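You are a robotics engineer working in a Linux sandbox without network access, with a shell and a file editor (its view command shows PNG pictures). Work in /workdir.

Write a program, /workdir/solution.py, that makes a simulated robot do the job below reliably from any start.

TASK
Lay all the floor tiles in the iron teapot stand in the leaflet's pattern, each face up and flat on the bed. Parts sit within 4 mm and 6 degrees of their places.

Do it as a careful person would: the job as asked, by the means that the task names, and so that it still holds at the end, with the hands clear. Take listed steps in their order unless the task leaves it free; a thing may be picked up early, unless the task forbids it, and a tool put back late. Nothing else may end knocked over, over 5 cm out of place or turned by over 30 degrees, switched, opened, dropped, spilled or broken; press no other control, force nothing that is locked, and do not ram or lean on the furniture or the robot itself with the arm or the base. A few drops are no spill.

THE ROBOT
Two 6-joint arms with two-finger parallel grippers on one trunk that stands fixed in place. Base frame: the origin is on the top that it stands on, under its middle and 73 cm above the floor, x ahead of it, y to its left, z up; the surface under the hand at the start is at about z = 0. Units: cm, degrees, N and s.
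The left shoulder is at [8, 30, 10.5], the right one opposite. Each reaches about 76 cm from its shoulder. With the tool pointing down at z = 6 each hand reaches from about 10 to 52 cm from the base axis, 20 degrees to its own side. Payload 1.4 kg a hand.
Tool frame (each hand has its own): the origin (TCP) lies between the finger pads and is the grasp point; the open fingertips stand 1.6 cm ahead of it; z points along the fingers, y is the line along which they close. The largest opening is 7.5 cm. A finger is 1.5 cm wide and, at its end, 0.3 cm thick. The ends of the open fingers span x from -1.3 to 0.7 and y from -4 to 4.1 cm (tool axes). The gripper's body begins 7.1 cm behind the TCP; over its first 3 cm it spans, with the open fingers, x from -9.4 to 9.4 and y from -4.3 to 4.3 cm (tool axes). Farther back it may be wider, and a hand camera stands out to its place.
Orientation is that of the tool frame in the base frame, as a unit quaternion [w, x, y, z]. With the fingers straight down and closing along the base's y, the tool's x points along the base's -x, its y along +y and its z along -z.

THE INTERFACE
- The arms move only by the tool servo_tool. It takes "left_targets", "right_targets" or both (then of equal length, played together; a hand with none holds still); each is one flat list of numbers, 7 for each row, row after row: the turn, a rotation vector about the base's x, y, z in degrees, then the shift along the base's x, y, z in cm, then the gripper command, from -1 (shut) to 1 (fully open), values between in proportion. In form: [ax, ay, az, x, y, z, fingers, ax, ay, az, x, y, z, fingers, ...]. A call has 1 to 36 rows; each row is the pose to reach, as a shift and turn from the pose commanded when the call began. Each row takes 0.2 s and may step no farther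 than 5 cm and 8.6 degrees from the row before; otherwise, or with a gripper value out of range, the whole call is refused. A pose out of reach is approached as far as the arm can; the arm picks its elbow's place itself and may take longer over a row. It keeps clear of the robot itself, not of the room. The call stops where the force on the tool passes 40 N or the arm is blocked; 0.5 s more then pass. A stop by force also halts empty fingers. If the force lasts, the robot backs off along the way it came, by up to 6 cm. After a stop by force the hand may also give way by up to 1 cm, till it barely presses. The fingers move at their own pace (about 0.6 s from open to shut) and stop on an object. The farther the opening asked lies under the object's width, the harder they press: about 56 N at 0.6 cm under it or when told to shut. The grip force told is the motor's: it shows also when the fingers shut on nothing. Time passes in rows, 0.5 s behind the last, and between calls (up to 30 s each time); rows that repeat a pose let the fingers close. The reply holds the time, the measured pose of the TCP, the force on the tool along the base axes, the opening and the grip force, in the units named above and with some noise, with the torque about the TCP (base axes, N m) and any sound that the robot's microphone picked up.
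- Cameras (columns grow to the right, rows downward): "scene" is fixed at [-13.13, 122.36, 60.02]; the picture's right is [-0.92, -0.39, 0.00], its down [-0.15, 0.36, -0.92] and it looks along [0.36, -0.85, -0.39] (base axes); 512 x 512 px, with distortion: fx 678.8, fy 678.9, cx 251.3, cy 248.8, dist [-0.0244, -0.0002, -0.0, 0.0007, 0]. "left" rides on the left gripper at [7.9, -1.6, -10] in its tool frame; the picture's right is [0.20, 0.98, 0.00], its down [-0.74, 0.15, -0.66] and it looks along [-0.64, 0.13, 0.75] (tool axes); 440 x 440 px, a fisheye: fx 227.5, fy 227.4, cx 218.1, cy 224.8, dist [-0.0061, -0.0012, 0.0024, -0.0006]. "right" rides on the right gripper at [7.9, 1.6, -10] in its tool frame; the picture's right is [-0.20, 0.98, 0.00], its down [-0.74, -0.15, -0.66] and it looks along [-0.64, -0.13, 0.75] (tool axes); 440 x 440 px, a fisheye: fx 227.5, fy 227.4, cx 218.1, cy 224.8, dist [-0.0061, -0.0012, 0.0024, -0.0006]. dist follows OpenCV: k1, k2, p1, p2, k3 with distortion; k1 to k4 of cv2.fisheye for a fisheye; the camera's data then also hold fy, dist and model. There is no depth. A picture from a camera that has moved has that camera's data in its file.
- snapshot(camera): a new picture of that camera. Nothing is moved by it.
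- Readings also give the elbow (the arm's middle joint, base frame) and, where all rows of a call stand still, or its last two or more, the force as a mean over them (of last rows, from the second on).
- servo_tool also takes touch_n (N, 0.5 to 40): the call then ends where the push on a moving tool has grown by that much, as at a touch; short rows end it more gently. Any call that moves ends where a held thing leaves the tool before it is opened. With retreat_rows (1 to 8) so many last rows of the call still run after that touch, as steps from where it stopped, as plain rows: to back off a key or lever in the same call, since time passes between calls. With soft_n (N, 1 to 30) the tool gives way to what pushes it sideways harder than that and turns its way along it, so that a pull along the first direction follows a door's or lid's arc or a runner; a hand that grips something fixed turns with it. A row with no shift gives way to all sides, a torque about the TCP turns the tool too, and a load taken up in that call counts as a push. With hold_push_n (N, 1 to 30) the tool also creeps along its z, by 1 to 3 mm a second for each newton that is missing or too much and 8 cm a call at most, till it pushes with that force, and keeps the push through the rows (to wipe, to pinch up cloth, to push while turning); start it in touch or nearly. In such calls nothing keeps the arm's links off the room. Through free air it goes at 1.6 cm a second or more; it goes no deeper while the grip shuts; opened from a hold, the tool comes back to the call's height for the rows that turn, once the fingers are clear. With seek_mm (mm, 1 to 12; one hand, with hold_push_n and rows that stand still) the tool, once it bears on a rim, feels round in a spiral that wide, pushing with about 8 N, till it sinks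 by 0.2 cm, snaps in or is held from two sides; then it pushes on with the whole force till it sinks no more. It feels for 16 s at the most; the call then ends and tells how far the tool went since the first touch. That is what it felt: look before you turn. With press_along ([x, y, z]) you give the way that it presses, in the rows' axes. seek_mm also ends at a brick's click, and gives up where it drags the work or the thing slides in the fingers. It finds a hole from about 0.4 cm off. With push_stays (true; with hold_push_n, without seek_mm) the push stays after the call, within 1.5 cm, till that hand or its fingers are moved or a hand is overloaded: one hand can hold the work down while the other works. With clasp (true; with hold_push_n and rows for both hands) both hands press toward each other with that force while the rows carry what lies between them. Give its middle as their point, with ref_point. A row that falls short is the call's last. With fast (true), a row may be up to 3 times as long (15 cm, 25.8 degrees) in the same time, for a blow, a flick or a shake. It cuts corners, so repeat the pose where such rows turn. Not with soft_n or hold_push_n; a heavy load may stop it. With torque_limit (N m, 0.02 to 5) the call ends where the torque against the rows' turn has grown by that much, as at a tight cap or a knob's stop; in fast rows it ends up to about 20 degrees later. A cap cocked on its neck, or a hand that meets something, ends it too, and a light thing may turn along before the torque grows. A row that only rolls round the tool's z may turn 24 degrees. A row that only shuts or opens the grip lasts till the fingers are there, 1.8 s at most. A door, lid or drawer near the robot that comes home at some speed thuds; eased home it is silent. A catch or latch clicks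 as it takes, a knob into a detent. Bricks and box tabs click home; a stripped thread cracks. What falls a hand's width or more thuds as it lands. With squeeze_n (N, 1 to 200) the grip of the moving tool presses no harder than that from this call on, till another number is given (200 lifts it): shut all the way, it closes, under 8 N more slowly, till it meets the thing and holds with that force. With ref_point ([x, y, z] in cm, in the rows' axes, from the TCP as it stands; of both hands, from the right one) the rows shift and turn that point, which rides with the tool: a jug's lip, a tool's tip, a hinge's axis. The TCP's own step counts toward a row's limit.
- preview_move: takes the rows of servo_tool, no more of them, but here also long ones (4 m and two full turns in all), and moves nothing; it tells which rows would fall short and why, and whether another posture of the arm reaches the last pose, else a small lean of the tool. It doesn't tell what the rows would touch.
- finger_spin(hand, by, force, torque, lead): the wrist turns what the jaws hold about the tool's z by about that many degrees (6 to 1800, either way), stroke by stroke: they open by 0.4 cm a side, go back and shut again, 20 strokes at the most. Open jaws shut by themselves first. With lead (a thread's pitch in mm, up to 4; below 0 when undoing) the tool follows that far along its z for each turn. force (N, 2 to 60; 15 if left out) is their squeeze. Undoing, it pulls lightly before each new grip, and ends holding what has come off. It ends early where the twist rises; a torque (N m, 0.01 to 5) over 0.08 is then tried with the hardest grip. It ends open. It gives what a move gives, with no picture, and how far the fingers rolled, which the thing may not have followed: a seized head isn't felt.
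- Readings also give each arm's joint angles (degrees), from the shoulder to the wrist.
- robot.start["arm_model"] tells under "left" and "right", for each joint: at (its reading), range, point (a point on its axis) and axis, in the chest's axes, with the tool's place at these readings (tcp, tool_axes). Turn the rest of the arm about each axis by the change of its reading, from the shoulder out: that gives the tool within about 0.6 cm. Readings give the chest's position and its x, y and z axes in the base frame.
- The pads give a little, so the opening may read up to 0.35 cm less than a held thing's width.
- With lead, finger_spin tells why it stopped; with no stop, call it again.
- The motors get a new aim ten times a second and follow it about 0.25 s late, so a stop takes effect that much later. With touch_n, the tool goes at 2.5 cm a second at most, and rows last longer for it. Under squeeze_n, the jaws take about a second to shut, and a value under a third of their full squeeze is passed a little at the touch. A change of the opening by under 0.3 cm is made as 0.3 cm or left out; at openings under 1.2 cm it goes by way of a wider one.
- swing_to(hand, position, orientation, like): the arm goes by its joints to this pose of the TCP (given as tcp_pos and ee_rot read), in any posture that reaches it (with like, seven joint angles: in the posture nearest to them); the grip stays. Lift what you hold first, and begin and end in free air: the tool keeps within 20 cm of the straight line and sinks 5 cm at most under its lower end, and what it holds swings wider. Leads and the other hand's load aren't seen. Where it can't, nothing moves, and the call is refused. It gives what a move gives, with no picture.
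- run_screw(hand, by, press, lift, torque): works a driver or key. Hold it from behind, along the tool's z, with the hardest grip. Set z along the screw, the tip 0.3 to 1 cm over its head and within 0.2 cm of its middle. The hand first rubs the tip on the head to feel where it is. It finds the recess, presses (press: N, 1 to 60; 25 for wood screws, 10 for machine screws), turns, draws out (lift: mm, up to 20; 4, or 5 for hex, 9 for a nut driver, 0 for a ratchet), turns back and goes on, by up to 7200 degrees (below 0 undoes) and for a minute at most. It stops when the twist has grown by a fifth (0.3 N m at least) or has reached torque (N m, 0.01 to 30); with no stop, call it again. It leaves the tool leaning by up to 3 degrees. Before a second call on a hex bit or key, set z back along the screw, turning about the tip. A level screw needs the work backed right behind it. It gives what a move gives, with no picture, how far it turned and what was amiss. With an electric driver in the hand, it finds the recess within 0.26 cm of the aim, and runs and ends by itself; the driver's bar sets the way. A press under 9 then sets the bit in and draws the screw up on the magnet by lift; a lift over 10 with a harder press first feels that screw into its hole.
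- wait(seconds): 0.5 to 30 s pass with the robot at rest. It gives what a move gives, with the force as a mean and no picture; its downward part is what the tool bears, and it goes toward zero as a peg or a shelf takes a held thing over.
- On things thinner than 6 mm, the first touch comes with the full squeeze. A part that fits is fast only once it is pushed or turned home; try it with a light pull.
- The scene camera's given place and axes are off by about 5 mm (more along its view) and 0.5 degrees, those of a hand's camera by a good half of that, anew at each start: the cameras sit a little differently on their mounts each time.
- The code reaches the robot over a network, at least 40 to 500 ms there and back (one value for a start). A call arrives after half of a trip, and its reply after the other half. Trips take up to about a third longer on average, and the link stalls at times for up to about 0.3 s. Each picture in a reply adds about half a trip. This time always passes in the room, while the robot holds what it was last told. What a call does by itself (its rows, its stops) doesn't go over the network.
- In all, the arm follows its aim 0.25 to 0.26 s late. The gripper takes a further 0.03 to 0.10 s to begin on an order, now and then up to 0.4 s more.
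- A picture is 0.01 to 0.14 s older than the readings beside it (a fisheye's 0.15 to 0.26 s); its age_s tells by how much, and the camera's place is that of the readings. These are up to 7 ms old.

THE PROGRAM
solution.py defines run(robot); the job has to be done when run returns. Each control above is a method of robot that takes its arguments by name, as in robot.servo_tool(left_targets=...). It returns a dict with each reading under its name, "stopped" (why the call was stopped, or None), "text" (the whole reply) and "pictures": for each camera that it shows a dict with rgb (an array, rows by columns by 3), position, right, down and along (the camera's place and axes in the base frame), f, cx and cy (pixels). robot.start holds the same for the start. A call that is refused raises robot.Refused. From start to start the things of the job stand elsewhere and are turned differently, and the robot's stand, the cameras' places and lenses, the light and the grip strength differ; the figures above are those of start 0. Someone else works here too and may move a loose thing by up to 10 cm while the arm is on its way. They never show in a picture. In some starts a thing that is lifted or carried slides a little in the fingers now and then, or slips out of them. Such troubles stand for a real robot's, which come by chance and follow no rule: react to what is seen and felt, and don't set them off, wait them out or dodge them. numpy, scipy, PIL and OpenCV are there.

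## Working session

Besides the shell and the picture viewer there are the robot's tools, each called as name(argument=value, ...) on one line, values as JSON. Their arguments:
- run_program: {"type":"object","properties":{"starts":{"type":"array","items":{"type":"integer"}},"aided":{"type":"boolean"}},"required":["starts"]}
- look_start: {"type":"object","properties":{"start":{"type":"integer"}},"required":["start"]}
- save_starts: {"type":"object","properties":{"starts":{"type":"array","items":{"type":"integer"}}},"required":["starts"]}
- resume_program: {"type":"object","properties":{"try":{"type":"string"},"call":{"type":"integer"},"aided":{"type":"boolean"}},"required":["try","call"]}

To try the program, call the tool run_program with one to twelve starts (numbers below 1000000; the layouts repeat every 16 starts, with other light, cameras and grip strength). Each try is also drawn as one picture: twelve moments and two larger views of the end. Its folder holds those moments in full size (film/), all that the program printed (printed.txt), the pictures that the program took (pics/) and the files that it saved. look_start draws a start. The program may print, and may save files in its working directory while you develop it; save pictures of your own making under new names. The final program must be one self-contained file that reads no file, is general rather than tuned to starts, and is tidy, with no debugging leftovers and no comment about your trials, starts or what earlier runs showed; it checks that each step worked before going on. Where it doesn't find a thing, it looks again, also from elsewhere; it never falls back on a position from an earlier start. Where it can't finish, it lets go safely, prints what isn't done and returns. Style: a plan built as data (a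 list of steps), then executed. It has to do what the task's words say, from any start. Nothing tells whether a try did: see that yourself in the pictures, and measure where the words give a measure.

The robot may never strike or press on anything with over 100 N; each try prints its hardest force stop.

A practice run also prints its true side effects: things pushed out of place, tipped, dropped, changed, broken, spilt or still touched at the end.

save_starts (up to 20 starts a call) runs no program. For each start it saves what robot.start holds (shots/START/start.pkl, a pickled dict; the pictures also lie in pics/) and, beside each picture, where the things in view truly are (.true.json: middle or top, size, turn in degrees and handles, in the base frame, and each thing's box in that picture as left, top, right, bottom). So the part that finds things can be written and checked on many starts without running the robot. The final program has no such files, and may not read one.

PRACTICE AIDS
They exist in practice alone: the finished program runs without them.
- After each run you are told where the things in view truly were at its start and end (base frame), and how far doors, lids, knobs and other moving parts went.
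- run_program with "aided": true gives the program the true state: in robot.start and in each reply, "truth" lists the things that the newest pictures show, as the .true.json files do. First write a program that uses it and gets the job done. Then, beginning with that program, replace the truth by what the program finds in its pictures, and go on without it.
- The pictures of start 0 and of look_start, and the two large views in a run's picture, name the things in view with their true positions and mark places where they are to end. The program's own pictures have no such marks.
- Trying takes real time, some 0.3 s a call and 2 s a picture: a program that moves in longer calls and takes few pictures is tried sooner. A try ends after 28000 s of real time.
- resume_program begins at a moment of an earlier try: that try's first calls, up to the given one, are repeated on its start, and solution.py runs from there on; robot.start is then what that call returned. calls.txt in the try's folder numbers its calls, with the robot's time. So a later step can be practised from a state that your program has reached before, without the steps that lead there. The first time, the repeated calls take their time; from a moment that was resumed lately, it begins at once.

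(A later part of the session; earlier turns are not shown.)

View /workdir/v/a.png

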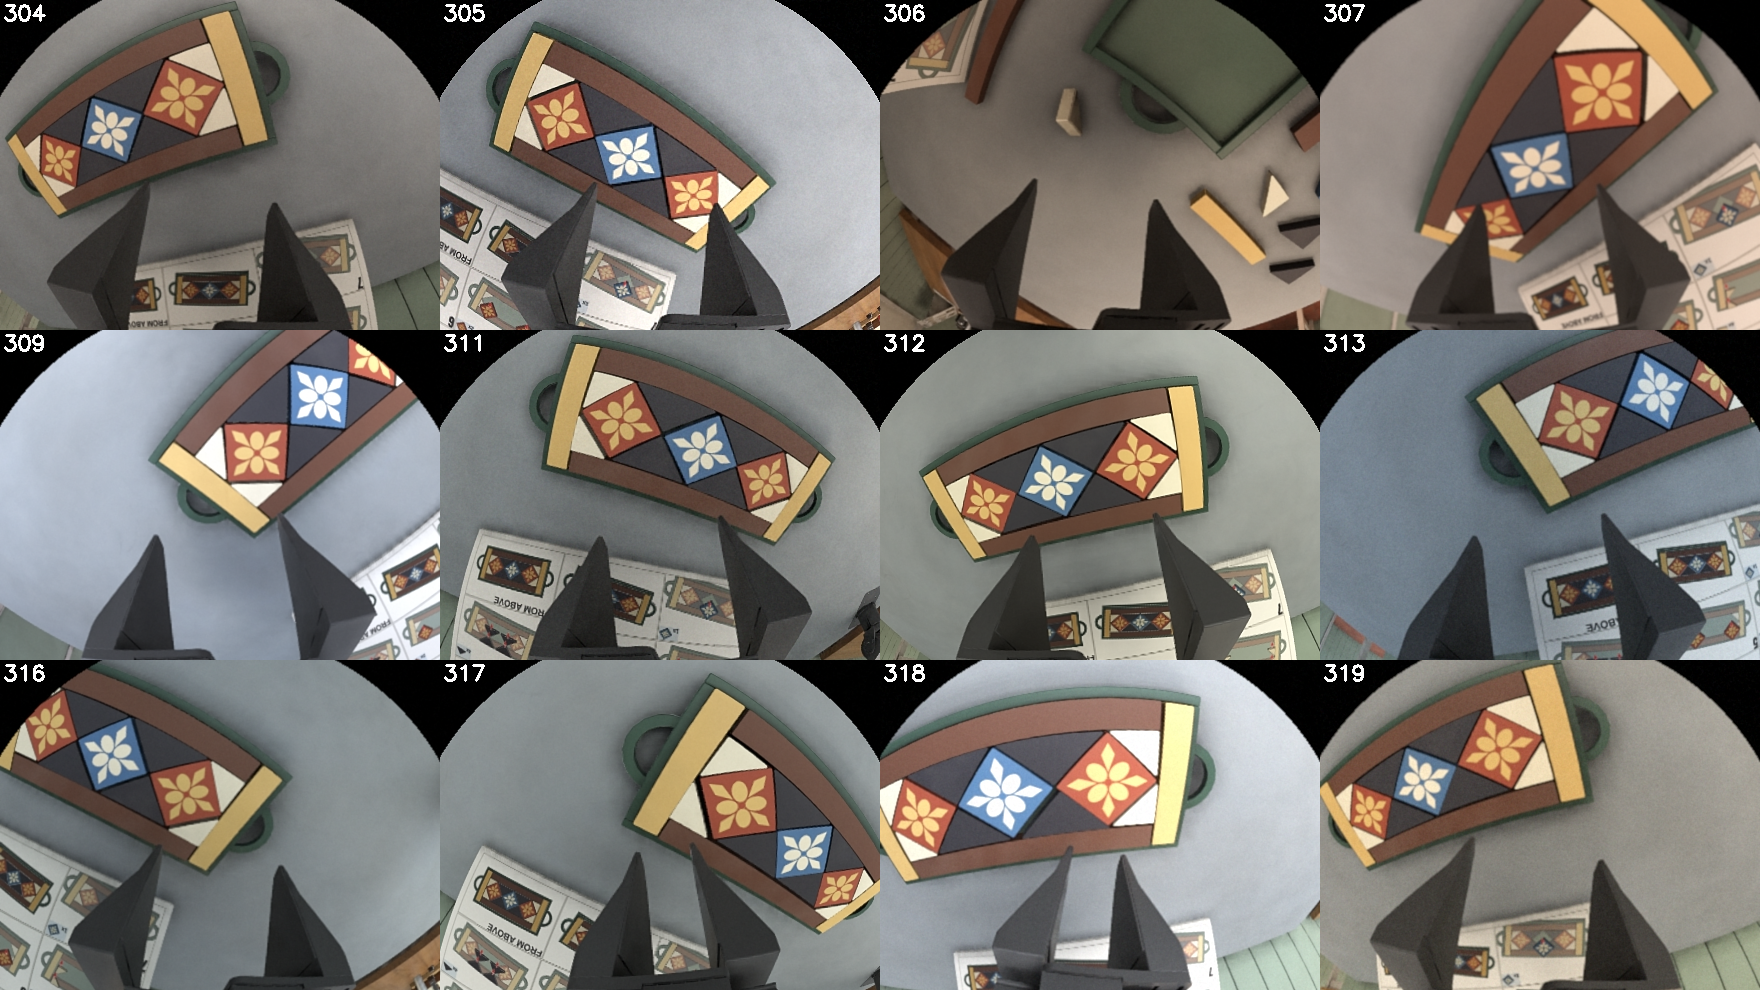

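```bash
cd /workdir && ls runs/042_start306 runs/042_start306/pics | head -150; cat runs/042_start306/printed.txt
```

```text
runs/042_start306:
calls.txt
film
film.png
pics
printed.txt
solution.py

runs/042_start306/pics:
000_left.json
000_left.png
000_right.json
000_right.png
000_scene.json
000_scene.png
012_left.json
012_left.png
015_left.json
015_left.png
017_left.json
017_left.png
020_left.json
020_left.png
022_left.json
022_left.png
024_left.json
024_left.png
027_left.json
027_left.png
029_left.json
029_left.png
032_left.json
032_left.png
034_left.json
034_left.png
038_right.json
038_right.png
041_right.json
041_right.png
043_right.json
043_right.png
046_right.json
046_right.png
048_right.json
048_right.png
050_right.json
050_right.png
053_right.json
053_right.png
055_right.json
055_right.png
058_right.json
058_right.png
060_right.json
060_right.png
066_left.json
066_left.png
070_left.json
070_left.png
073_left.json
073_left.png
077_left.json
077_left.png
080_left.json
080_left.png
084_left.json
084_left.png
094_left.json
094_left.png
1002_left.json
1002_left.png
1007_left.json
1007_left.png
100_left.json
100_left.png
1011_left.json
1011_left.png
1014_left.json
1014_left.png
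1017_left.json
1017_left.png
1020_left.json
1020_left.png
1023_left.json
1023_left.png
1028_left.json
1028_left.png
1031_left.json
1031_left.png
1034_left.json
1034_left.png
1037_left.json
1037_left.png
1040_left.json
1040_left.png
1045_left.json
1045_left.png
1048_left.json
1048_left.png
1051_left.json
1051_left.png
1054_left.json
1054_left.png
1057_left.json
1057_left.png
1063_left.json
1063_left.png
1066_left.json
1066_left.png
1069_left.json
1069_left.png
1072_left.json
1072_left.png
1075_left.json
1075_left.png
1080_left.json
1080_left.png
1083_left.json
1083_left.png
1086_left.json
1086_left.png
1089_left.json
1089_left.png
1092_left.json
1092_left.png
1097_left.json
1097_left.png
1100_left.json
1100_left.png
1103_left.json
1103_left.png
1106_left.json
1106_left.png
1109_left.json
1109_left.png
1115_left.json
1115_left.png
1118_left.json
1118_left.png
111_left.json
111_left.png
1121_left.json
1121_left.png
1124_left.json
1124_left.png
1127_left.json
1127_left.png
1130_left.json
1130_left.png
1135_left.json
fetch the far tiles: the left hand can't come down to a small triangle
fetch the far tiles: a small triangle isn't to be seen where it lay
fetch the far tiles: the fingers missed a small triangle on its edge
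fetch the far tiles: the fingers missed a small triangle on its edge
fetch the far tiles: the fingers missed a small triangle on its edge
fetch the far tiles: a fallen tile can't be picked up
fetch the far tiles: a fallen tile can't be picked up
fetch the far tiles: a fallen tile can't be picked up
fetch the far tiles: a fallen tile can't be picked up
fetch the far tiles: a fallen tile can't be picked up
fetch the far tiles: a fallen tile can't be picked up
fetch the far tiles: a fallen tile can't be picked up
fetch the far tiles: a fallen tile can't be picked up
fetch the far tiles: a fallen tile can't be picked up
fetch the far tiles: a fallen tile can't be picked up
fetch the far tiles: a fallen tile can't be picked up
fetch the far tiles: a fallen tile can't be picked up
fetch the far tiles: a fallen tile can't be picked up
fetch the far tiles: a fallen tile can't be picked up
fetch the far tiles: a fallen tile can't be picked up
Not done: fetch the far tiles; lay the long border at (0, 4.7); lay the long border at (0, -4.7); lay the short border at (11.9, 0); lay the short border at (-11.9, 0); lay the small triangle at (9.885, 2.685); lay the small triangle at (9.885, -2.685); lay the small triangle at (-9.885, 2.685); lay the small triangle at (-9.885, -2.685); lay the red flower at (7.2, 0); lay the red flower at (-7.2, 0); lay the large triangle at (3.6, 1.82); lay the large triangle at (3.6, -1.82); lay the large triangle at (-3.6, 1.82); lay the large triangle at (-3.6, -1.82); lay the blue flower at (0, 0); check the whole pattern
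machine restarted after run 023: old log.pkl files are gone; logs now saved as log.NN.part
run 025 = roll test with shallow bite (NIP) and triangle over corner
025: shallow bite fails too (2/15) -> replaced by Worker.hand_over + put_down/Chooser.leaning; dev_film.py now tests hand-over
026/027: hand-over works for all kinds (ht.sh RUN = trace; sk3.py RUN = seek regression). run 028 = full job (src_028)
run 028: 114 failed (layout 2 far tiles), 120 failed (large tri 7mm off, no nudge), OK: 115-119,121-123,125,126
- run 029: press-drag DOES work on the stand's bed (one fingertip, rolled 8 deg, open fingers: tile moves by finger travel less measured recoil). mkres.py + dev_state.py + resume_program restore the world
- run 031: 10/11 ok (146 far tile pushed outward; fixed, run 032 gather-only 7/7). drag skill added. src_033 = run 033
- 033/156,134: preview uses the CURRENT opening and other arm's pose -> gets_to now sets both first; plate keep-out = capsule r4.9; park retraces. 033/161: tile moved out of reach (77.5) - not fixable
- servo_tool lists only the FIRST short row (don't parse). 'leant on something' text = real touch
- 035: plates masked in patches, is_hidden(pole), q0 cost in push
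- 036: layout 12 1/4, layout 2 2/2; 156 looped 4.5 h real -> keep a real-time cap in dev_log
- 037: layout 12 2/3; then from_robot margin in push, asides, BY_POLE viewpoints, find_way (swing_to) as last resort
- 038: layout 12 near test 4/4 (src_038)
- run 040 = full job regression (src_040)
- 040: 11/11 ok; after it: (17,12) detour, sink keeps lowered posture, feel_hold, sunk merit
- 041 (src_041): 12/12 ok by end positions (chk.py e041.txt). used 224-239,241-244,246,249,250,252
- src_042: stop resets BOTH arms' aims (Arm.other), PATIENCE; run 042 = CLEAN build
```

```bash
cd /workdir; cat src/80_skills.py
```

```text
# ------------------------------------------------------------------------------------ the work

# In cm and degrees: a tile is set right beyond the first, and is surely wrong beyond the second.
GOOD_ENOUGH, TOLERANCE = (0.29, 4.5), (0.45, 7)
FEELING = 0.13 * np.array([0 * X, X, -X, Y, -Y])
# Postures close to an arm's foot, to look from before anything is known:
# the first joint's angle, the fingertips' height, the hand's tilt and its roll.
FIRST_LOOKS = [(-90, 14, 0, 0), (-35, 14, 0, 0), (20, 14, 0, 0), (75, 14, 0, 0), (60, 22, 35, 0),
               (20, 22, 35, 0), (-15, 22, 35, 0), (-50, 22, 35, 0), (-45, 12, 0, -100), (50, 12, 0, 100)]


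class Worker:
    """The steps of the job. Each one checks its result and raises Trouble if that is wrong."""

    def __init__(self, robot):
        left, right = Arm(robot, "left", 1), Arm(robot, "right", -1)
        left.other, right.other = right, left
        self.world = World(robot, [left, right])
        self.mover = Mover(self.world)
        self.choose = Chooser(self.world, self.mover)
        self.surveys = 0

    # Finding things

    def survey(self):
        """Looks all round from both arms, and learns their errors and where things are."""
        world, mover, views = self.world, self.mover, []
        askew, self.surveys = 12 * ((self.surveys + 1) % 3 - 1), self.surveys + 1

        def go(arm, q):
            mover.follow(arm, mover.sweep(arm, arm.commanded(), q))
        for arm in world.arms:
            if world.stand:
                mover.park(arm)
            go(arm, arm.posture(arm.joints[0], 17, 14))
            mover.find_aim(arm, arm.commanded())
        for arm in world.arms:
            for heading, up, tilt, roll in FIRST_LOOKS:
                go(arm, arm.posture(heading * DEG, 17, up, tilt * DEG, (roll + askew) * DEG))
                views.append(world.picture(arm))
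            go(arm, arm.parked)
        world.learn(views)
        self.count_tiles()

    def looks(self, point, count):
        """Pictures of a point, each from another side."""
        for arm, hand in islice(self.choose.viewpoints(point), count):
            try:
                self.mover.travel(arm, hand)
            except NoWay:
                continue
            if arm.grip < OPEN and not self.world.held(arm):
                arm.set_fingers(OPEN)
            yield self.world.look(arm)

    def confirm(self, tile):
        """Looks at a tile from close by, and forgets it if it isn't there."""
        point = self.world.pose(tile)[:3, 3] + THICK * Z
        for view in self.looks(point, 4 if tile.bearer else 2):
            if tile.seen_in is view or tile not in self.world.things:
                return
        self.world.forget(tile)

    def find_stand(self):
        world = self.world
        if not any(map(world.shows_stand, self.looks(world.pose(world.stand)[:3, 3], 20))):
            raise Trouble("the stand isn't to be seen")

    def search_near(self, point):
        """Looks at a place from several sides, for tiles that may have fallen onto something."""
        world = self.world
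        before = Counter({tile: tile.trust for tile in world.tiles})
        views = list(self.looks(point, 5))
        for tile in world.tiles:
            if (tile.kind in world.lost_at and not tile.bearer and apart(world.pose(tile), shift(point)) < 9
                    and tile.trust - before[tile] < len(views) - 1):
                world.forget(tile)
        for kind in world.missing().elements() if views else ():
            seek(world, kind, views, point)

    def count_tiles(self):
        """Makes sure of doubtful tiles and looks for missing ones, unless a fallen one may cover them."""
        world, stand = self.world, self.world.pose(self.world.stand)
        near = [apply(stand, x * X + RIM * Z) for x in (-7, 7) if world.counted]
        afar = [apply(stand @ level(0, 0, n * np.pi / 4), out * X) for out in (40, 22) for n in range(8)]
        for number, point in enumerate(list(world.lost_at.values())):
            if not world.fallen and (number == 0 or world.missing()):
                self.search_near(point)
        while not world.fallen:
            for tile in sorted(world.tiles, key=lambda tile: (tile.trust > 2, -tile.nearest)):
                if world.is_doubtful(tile):
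                    self.confirm(tile)
            if not world.missing():
                world.counted, world.lost_at = True, {}
                return self.choose.note_table()
            if near:
                self.search_near(near.pop())
            elif afar:
                list(self.looks(afar.pop(), 1))
            else:
                raise Trouble("not found: " + ", ".join(kind.name for kind in world.missing()))

    # Fetching

    def gather(self):
        """Brings the tiles that lie beyond an upright grip's reach nearer, the nearest first."""
        world, choose = self.world, self.choose

        def distance(tile):
            return choose.reach_of(world.pose(tile))
        for _ in range(50):
            far = sorted((tile for tile in world.loose()
                          if distance(tile) > 42 and not choose.grips_on(tile)), key=distance)
            if not far:
                return
            if far[0].nearest > CLOSE_UP + 8:
                self.confirm(far[0])
                far[0].nearest = CLOSE_UP
            else:
                self.make_handy(far, PATTERN)
            self.count_tiles()
        raise Trouble("some tiles are still out of reach")

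    def make_handy(self, tiles, slots):
        """Moves one of the tiles to where it is better placed for one of the slots."""
        for tile in tiles:
            takes = self.choose.grips_on(tile, SLANTED)
            wanted = {grip: cost for slot in slots if slot.kind is tile.kind
                      for grip, cost in self.choose.grips_in(slot).items()}
            carry = self.choose.aside(tile, takes, wanted) or self.choose.aside(tile, takes)
            if carry:
                self.take(tile, carry.take)
                return self.set_aside(carry)
        for tile in tiles:
            push = self.choose.push(tile)
            if push:
                return self.push(push)
        self.confirm(tiles[0])
        raise Trouble(f"no hand can get at a {tiles[0].kind.name}")

    def arrive(self, arm, hand, tile):
        """Travels to over a pose at a tile and makes sure of the tile; gives the pose, corrected."""
        world, expected = self.world, self.world.pose(tile)
        self.mover.travel(arm, above(arm, hand))
        if not world.shows_tile(world.look(arm), tile):
            tile.trust = 1
            raise Trouble(f"a {tile.kind.name} isn't to be seen where it lay")
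        if not is_near(world.pose(tile), expected, 1.0, 10):
            raise Trouble(f"a {tile.kind.name} doesn't lie as it was last seen")
        return shift((world.pose(tile) - expected)[:3, 3]) @ hand

    def push(self, push):
        """Draws the shut fingertips along the table, and a tile before them."""
        world, mover, arm, tile = self.world, self.mover, push.arm, push.thing
        tile.failures.update([arm, push.manner])
        start = self.arrive(arm, push.start, tile)
        if not mover.gets_to(arm, 0, start, shift(push.stroke) @ start):
            raise NoWay(f"the {arm.name} hand can't come down to a {tile.kind.name}")
        press = 0.2 + 1.4 * np.sin(tilt_of(start)) ** 4
        way = [mover.reach(arm, shift(part * push.stroke) @ start)
               for part in np.linspace(0.05, 1, 24) ** 1.5]
        mover.alight(arm, start)
        mover.trail(arm, [mover.lowered(arm, q, press) for q in way])
        mover.lift_off(arm)
        before = world.pose(tile)
        pushed = shift(push.stroke - RUN_UP * unit(push.stroke)) @ before
        world.put(tile, level(*flatten(pushed)), doubts(1.5, 0.005, 0.02, 20))
        if world.look(arm) is not tile.seen_in:
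            self.confirm(tile)
        if not is_near(world.pose(tile), before, 0.4, 8):
            tile.failures.clear()

    def tow_stand(self):
        """Draws the stand a little nearer if it stands where some of its slots are out of reach."""
        world, mover = self.world, self.mover
        for _ in range(3):
            push = self.choose.out_of_reach() and self.choose.tow()
            if not push:
                return
            push.arm.set_fingers(0)
            mover.travel(push.arm, above(push.arm, push.start))
            mover.alight(push.arm, push.start)
            mover.shove(push.arm, push.stroke)
            mover.glide(push.arm, push.arm.hand(push.arm.joints))
            mover.lift_off(push.arm)
            world.put(world.stand, shift(push.stroke) @ world.pose(world.stand), LYING)
            world.stir()
            self.find_stand()

    def take(self, tile, grip):
        """Pinches a tile by its upper edge, measures how it sits in the fingers and lifts it."""
        world, mover, arm, width = self.world, self.mover, grip.arm, width_of(tile.kind)
        tile.failures[grip] += 1
        if arm.grip < width:
            arm.set_fingers(OPEN)
        self.arrive(arm, world.pose(tile) @ grip.pose(), tile)
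        hand = world.pose(tile) @ grip.pose()
        slacks = self.choose.slacks(grip, tile.kind, world.pose(tile), mover.gauge(arm, [tile]))
        if not any(mover.gets_to(arm, width + slack, hand) for slack in slacks):
            raise Trouble(f"no room for the fingers at a {tile.kind.name}")
        if grip.tilt in UPRIGHT or tile in world.fallen:
            mover.settle(arm, mover.reach(arm, hand), 0.16, 0.09)
        else:
            mover.alight(arm, hand)
        arm.set_fingers(0)
        world.loosen(tile, ASKEW if tile in world.fallen else doubts(0.12, 0, 0, 1.5))
        measured = world.look(arm) is tile.seen_in
        if abs(arm.opening - width) > 0.3 or tile not in world.things:
            raise Trouble(f"the fingers missed a {tile.kind.name}")
        if measured:
            world.put(tile, world.pose(tile), doubts(0.02, 0.02, 0.3, 0.3), arm)
        else:
            world.put(tile, world.hand(arm) @ inv(grip.pose()), 1.5 * ASKEW, arm)
        mover.lift_off(arm)
        tile.failures.clear()

    def hand_for(self, tile, goal):
        """The pose of the hand that puts the held tile at the goal."""
        return goal @ inv(self.world.pose(tile)) @ self.world.hand(tile.bearer)

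    def let_go(self, tile, bearer=None):
        """Leaves the held tile on the table or in the stand, and looks how it lies."""
        world, arm = self.world, tile.bearer
        lying = level(*flatten(world.pose(tile)), BED if bearer else 0.0)
        world.put(tile, lying, SET_DOWN, bearer)
        arm.set_fingers(arm.opening + 0.7)
        self.mover.lift_off(arm)
        arm.set_fingers(OPEN)
        if world.look(arm) is not tile.seen_in:
            self.confirm(tile)
        if tile not in world.things:
            raise Trouble(f"a {tile.kind.name} doesn't lie where it was set down")

    def set_aside(self, carry):
        tile, arm = carry.tile, carry.take.arm
        self.mover.travel(arm, above(arm, carry.goal @ carry.leave.pose()))
        self.world.look(arm)
        if not self.choose.is_free(placed(tile.kind.outline, carry.goal), tile, 0.5):
            raise Trouble(f"the spot for a {tile.kind.name} is taken")
        self.mover.alight(arm, self.hand_for(tile, tile.kind.turned_like(carry.goal, self.world.pose(tile))))
        self.let_go(tile)

    # Laying

    def lay(self, slot):
        """Puts a tile into the slot unless one is there, and sets it right."""
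        world = self.world
        if not world.tile_in(slot):
            self.tow_stand()
            self.make_room(slot)
            self.bring(slot)
        for _ in range(3):
            if not world.lies_right(slot, *GOOD_ENOUGH):
                self.set_right(slot)
        tile = world.tile_in(slot)
        if tile and not world.lies_right(slot, *TOLERANCE) and self.choose.grips_on(tile):
            world.unlay(tile)
        if not world.tile_in(slot):
            raise Trouble(f"the {slot} isn't in its place")

    def make_room(self, slot):
        """Pushes back the laid tiles that crowd a slot."""
        for other in PATTERN:
            tile, entry = self.world.tile_in(other), placed(slot.kind.outline, self.choose.way_in(slot))
            if tile and gap(entry, self.world.outline(tile)) < 0.05:
                self.set_right(other)

    def bring(self, slot):
        world, kind = self.world, slot.kind
        for _ in range(8):
            if kind in world.missing():
                raise Trouble(f"a {kind.name} has gone from its place")
            carry = self.choose.into(slot, world.loose(kind))
            if carry:
                break
            self.make_handy(world.loose(kind), [slot])
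        else:
            raise Trouble(f"no grip brings a {kind.name} into its place")
        tile, arm = carry.tile, carry.take.arm
        self.take(tile, carry.take)
        self.mover.travel(arm, above(arm, world.pose(world.stand) @ slot.pose @ carry.leave.pose()))
        self.check_hold(tile)
        self.insert(tile, slot)
        self.centre(tile, slot)
        self.let_go(tile, world.stand)
        if tile.support < 0.95:
            Seeker(world, tile, list(self.looks(world.pose(tile)[:3, 3] + THICK * Z, 3))).check_flat()

    def check_hold(self, tile):
        """Looks at the tile in the fingers and at the stand under it."""
        world = self.world
        view = world.look(tile.bearer)
        slip = world.state[tile.part]
        if tile.seen_in is not view or norm(slip[:3]) > 0.55 or norm(slip[3:]) > 6 * DEG:
            raise Trouble(f"a {tile.kind.name} has slipped in the fingers")
        if not world.shows_stand(view):
            raise Trouble("the stand isn't where it was")

    def hover(self, tile, goal, height):
        """Settles the held tile where the shoulder alone will lower it to its goal."""
        mover, arm = self.mover, tile.bearer

        def posture():
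            return mover.lowered(arm, mover.reach(arm, self.hand_for(tile, goal())), -height)
        for _ in range(3):
            mover.settle(arm, posture(), 0.05, 0.2)
            self.check_hold(tile)
            miss = untwist(inv(arm.hand(posture())) @ arm.hand(arm.joints))
            if max(norm(miss[:2]), abs(miss[5]) * tile.kind.radius) < 0.07:
                return

    def insert(self, tile, slot):
        """Lowers the held tile into its slot, feeling round for the way in if it catches."""
        world, mover, arm = self.world, self.mover, tile.bearer
        height = BED + THICK + 0.65 - slot.mouth

        def mouth():
            return slot.kind.turned_like(self.choose.way_in(slot), world.pose(tile))
        self.hover(tile, mouth, height)
        mover.sink(arm, height + 0.3)
        for offset in FEELING:
            if self.depth_in(tile, slot) > 0.25:
                break
            mover.unload(arm)
            self.check_hold(tile)
            mover.slide(arm, world.pose(tile), mouth() @ shift(offset))
            mover.sink(arm, 0.5)
        world.stir()
        self.check_hold(tile)
        if self.depth_in(tile, slot) < 0.2 or apart(world.pose(tile), mouth()) > 1:
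            raise Trouble("it doesn't go in")

    def depth_in(self, tile, slot):
        """How far the highest corner of the held tile's underside is below the slot's mouth."""
        return slot.mouth - apply(self.world.pose(tile), raised(tile.kind.outline, 0))[:, 2].max()

    def centre(self, tile, slot):
        """Slides the held tile, just clear of what bore it, to its exact place."""
        world, mover, arm = self.world, self.mover, tile.bearer
        mover.unload(arm)
        for _ in range(2):
            mover.slide(arm, world.pose(tile), world.goal(tile, slot.aim))
            self.check_hold(tile)
            if apart(world.pose(tile), world.goal(tile, slot.aim)) < 0.09:
                break
        if self.depth_in(tile, slot) < 0.1:
            mover.sink(arm, 0.2)
            if self.depth_in(tile, slot) < 0.2:
                raise Trouble("it doesn't go in")
            mover.unload(arm)  # or the opening fingers would drag the neighbours along
        world.stir()

    def nudge(self, push):
        """Pushes a tile by a measured length with the shut fingertips."""
        world, mover, arm, tile = self.world, self.mover, push.arm, push.thing
        arm.set_fingers(0)
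        q = mover.reach(arm, self.arrive(arm, push.start, tile))
        mover.settle(arm, mover.lowered(arm, q, -1.7), 0.07, 0.3)
        mover.sink(arm, 1.7)
        mover.unload(arm)
        mover.slide(arm, world.hand(arm), level(*flatten(shift(push.stroke) @ push.start)))
        self.withdraw(arm, tile, push.stroke - NUDGE_GAP * unit(push.stroke))

    def drag(self, push):
        """Rests one fingertip on a laid tile and slides that over the bed, by opening the fingers."""
        world, mover, arm, tile = self.world, self.mover, push.arm, push.thing

        def fingertip():
            return world.hand(arm)[:3, 3] @ unit(push.stroke) + arm.opening / 2
        arm.set_fingers(DRAG_OPENING)
        mover.alight(arm, self.arrive(arm, push.start, tile))
        mover.sink(arm, 0.1)
        end = fingertip() + norm(push.stroke)
        while fingertip() < end - 0.07 and arm.grip < DRAG_OPENING + 2 * norm(push.stroke) + 0.7:
            arm.set_fingers(arm.grip + 0.32)
        self.withdraw(arm, tile, push.stroke)

    def withdraw(self, arm, tile, moved):
        """Takes a hand off a tile that it has moved by about so much."""
        world = self.world
        self.mover.lift_off(arm)
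        arm.set_fingers(OPEN)
        world.stir()
        world.put(tile, shift(moved) @ world.pose(tile), 1.3 * SET_DOWN, tile.bearer)

    def set_right(self, slot):
        """Nudges a laid tile that lies askew, if there is room for that, or else drags it."""
        world, tile = self.world, self.world.tile_in(slot)
        if not tile:
            return
        goal = world.goal(tile, slot.aim)
        nudge = not is_near(world.pose(tile), goal, np.inf, 3) and self.choose.squaring(tile, goal)
        drag = self.choose.drag(tile, goal)
        if nudge:
            self.nudge(nudge)
        elif drag:
            self.drag(drag)
        self.confirm(tile)

    def inspect(self):
        """Looks at every tile in the stand once more, and sets right what isn't."""
        for _ in range(3):
            last_seen = {tile: tile.seen_in for tile in self.world.laid}
            for tile, view in last_seen.items():
                if tile.seen_in is view:
                    self.confirm(tile)
            if all(self.world.lies_right(slot, *GOOD_ENOUGH) for slot in PATTERN):
                return
            for slot in PATTERN:
                self.lay(slot)
        wrong = [str(slot) for slot in PATTERN if not self.world.lies_right(slot, *TOLERANCE)]
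        if wrong:
            raise Trouble("not right: " + ", ".join(wrong))

    # After trouble

    def recover(self):
        """Frees the hands, finds the stand and the tiles again and picks up those that have fallen."""
        world = self.world
        if not world.counted:
            return
        self.raise_hands()
        self.find_stand()
        self.empty_hands()
        for stray in set(world.laid) - set(map(world.tile_in, PATTERN)):
            world.unlay(stray)
        for _ in range(6):
            self.count_tiles()
            self.park_hands()
            if not world.fallen:
                return
            self.rescue(world.fallen[0])
        raise Trouble("a fallen tile can't be picked up")

    def rescue(self, tile):
        """Lays a fallen tile face up on the bare table, or else pushes it to where it has more room."""
        world, choose = self.world, self.choose
        carry = choose.aside(tile, choose.grips_on(tile) or choose.grips_on(tile, SLANTED))
        if not carry:
            push = choose.clearing(tile)
            if push:
                self.nudge(push)
            return world.forget(tile)
        self.take(tile, carry.take)
        world.stir()
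        if tile.kind in TILES or carry.take.tilt not in UPRIGHT:
            return self.set_aside(carry)
        if not tile.back:
            self.hand_over(tile)
        return self.put_down(tile)

    def hand_over(self, tile):
        """Passes a tile that is held from its back to the other hand."""
        mover, giver, taker = self.mover, tile.bearer, tile.bearer.other
        first = self.hand_for(tile, ORIGIN)
        holds = {giver: first, taker: second_hold(tile.kind, first)}
        meeting = self.choose.meeting(tile, holds)
        near, back = ({arm: mover.reach(arm, meeting @ hold @ step) for arm, hold in holds.items()}
                      for step in (ORIGIN, STEP_BACK))
        taker.grip = OPEN
        for arm in holds:
            mover.swing(arm, back[arm])
        try:
            for arm in holds:
                mover.settle(arm, near[arm], 0.12, 0.12, limit=1.0)
            taker.set_fingers(0)
            if taker.opening < 1:
                raise Trouble(f"the {taker.name} hand missed a {tile.kind.name}")
            self.world.put(tile, meeting, ASKEW, taker)
        finally:
            tile.bearer.other.set_fingers(OPEN)
            for arm in (tile.bearer.other, tile.bearer):
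                mover.glide(arm, arm.hand(back[arm]))

    def put_down(self, tile):
        """Leaves the held tile on the table. If it was overturned, it then has to be found anew."""
        mover, arm, hold = self.mover, tile.bearer, self.hand_for(tile, ORIGIN)
        hand = None if tile.kind in TILES else self.choose.leaning(tile, hold)
        if hand is not None:
            mover.travel(arm, above(arm, hand))
            mover.alight(arm, hand)
            self.world.forget(tile)
            self.world.lost_at[tile.kind.proper] = hand[:3, 3]
            arm.set_fingers(arm.opening + 1)
            for stop in ways_out(hand):
                mover.glide(arm, arm.hand(mover.reach(arm, stop)))
            return
        degrees, tilt = round(flatten(hold)[2] / (90 * DEG)) % 4 * 90, round(np.arcsin(hold[2, 0]) / DEG)
        carry = self.choose.aside(tile, {Grip(arm, degrees, tilt, tile.kind.height): 0})
        if carry:
            self.set_aside(carry)
        else:
            mover.sink(arm, 2)
            self.let_go(tile)

    def feel_hold(self, arm):
        """Forgets a tile that is no longer between the fingers."""
        tile = self.world.held(arm)
        if tile:
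            arm.set_fingers(0)
            if arm.opening < 1:
                self.world.forget(tile)

    def raise_hands(self):
        for arm in self.world.arms:
            if not self.world.held(arm) and arm.opening > arm.grip + 0.5:
                arm.set_fingers(arm.opening + 0.7)
            self.feel_hold(arm)
            self.mover.rise(arm)
            self.feel_hold(arm)
            if arm.adrift:
                self.mover.park(arm.other)
                self.mover.regain(arm)
            elif self.world.hand(arm)[0, 3] < BODY_ZONE and not self.world.held(arm):
                self.mover.park(arm)

    def empty_hands(self):
        for tile in filter(None, map(self.world.held, self.world.arms)):
            self.put_down(tile)

    def park_hands(self):
        for arm in self.world.arms:
            self.mover.park(arm)

    def clear_hands(self):
        self.raise_hands()
        self.empty_hands()
        self.park_hands()
```

```bash
cd /workdir && cat src/90_plan.py
```

```text
# ------------------------------------------------------------------------------------ the plan

@dataclass
class Step:
    what: str
    action: object
    arguments: tuple = ()
    tries: int = 16


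PLAN = [
    Step("find the stand, the leaflet and the tiles", Worker.survey, tries=3),
    Step("fetch the far tiles", Worker.gather, tries=20),
    *(Step(f"lay the {slot}", Worker.lay, (slot,)) for slot in PATTERN),
    Step("check the whole pattern", Worker.inspect, tries=4),
]
LAST_STEP = Step("take the hands away", Worker.clear_hands, tries=3)
PATIENCE = 4 * 3600  # seconds, after which a step that fails isn't tried again


def carry_out(worker, step):
    for attempt in range(step.tries):
        worker.choose.setbacks = attempt
        try:
            if attempt and step is not LAST_STEP:
                worker.recover()
            step.action(worker, *step.arguments)
            return True
        except Exception as trouble:  # whatever it is, the hands have to end up safe
            print(f"{step.what}: {trouble}")
            if step is not LAST_STEP and any(arm.clock > PATIENCE for arm in worker.world.arms):
                break
    return False


def run(robot):
    worker = Worker(robot)
    for number, step in enumerate(PLAN):
        if not carry_out(worker, step):
            print("Not done:", "; ".join(left.what for left in PLAN[number:]))
            break
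    if not carry_out(worker, LAST_STEP):
        print("Not done:", LAST_STEP.what)
```

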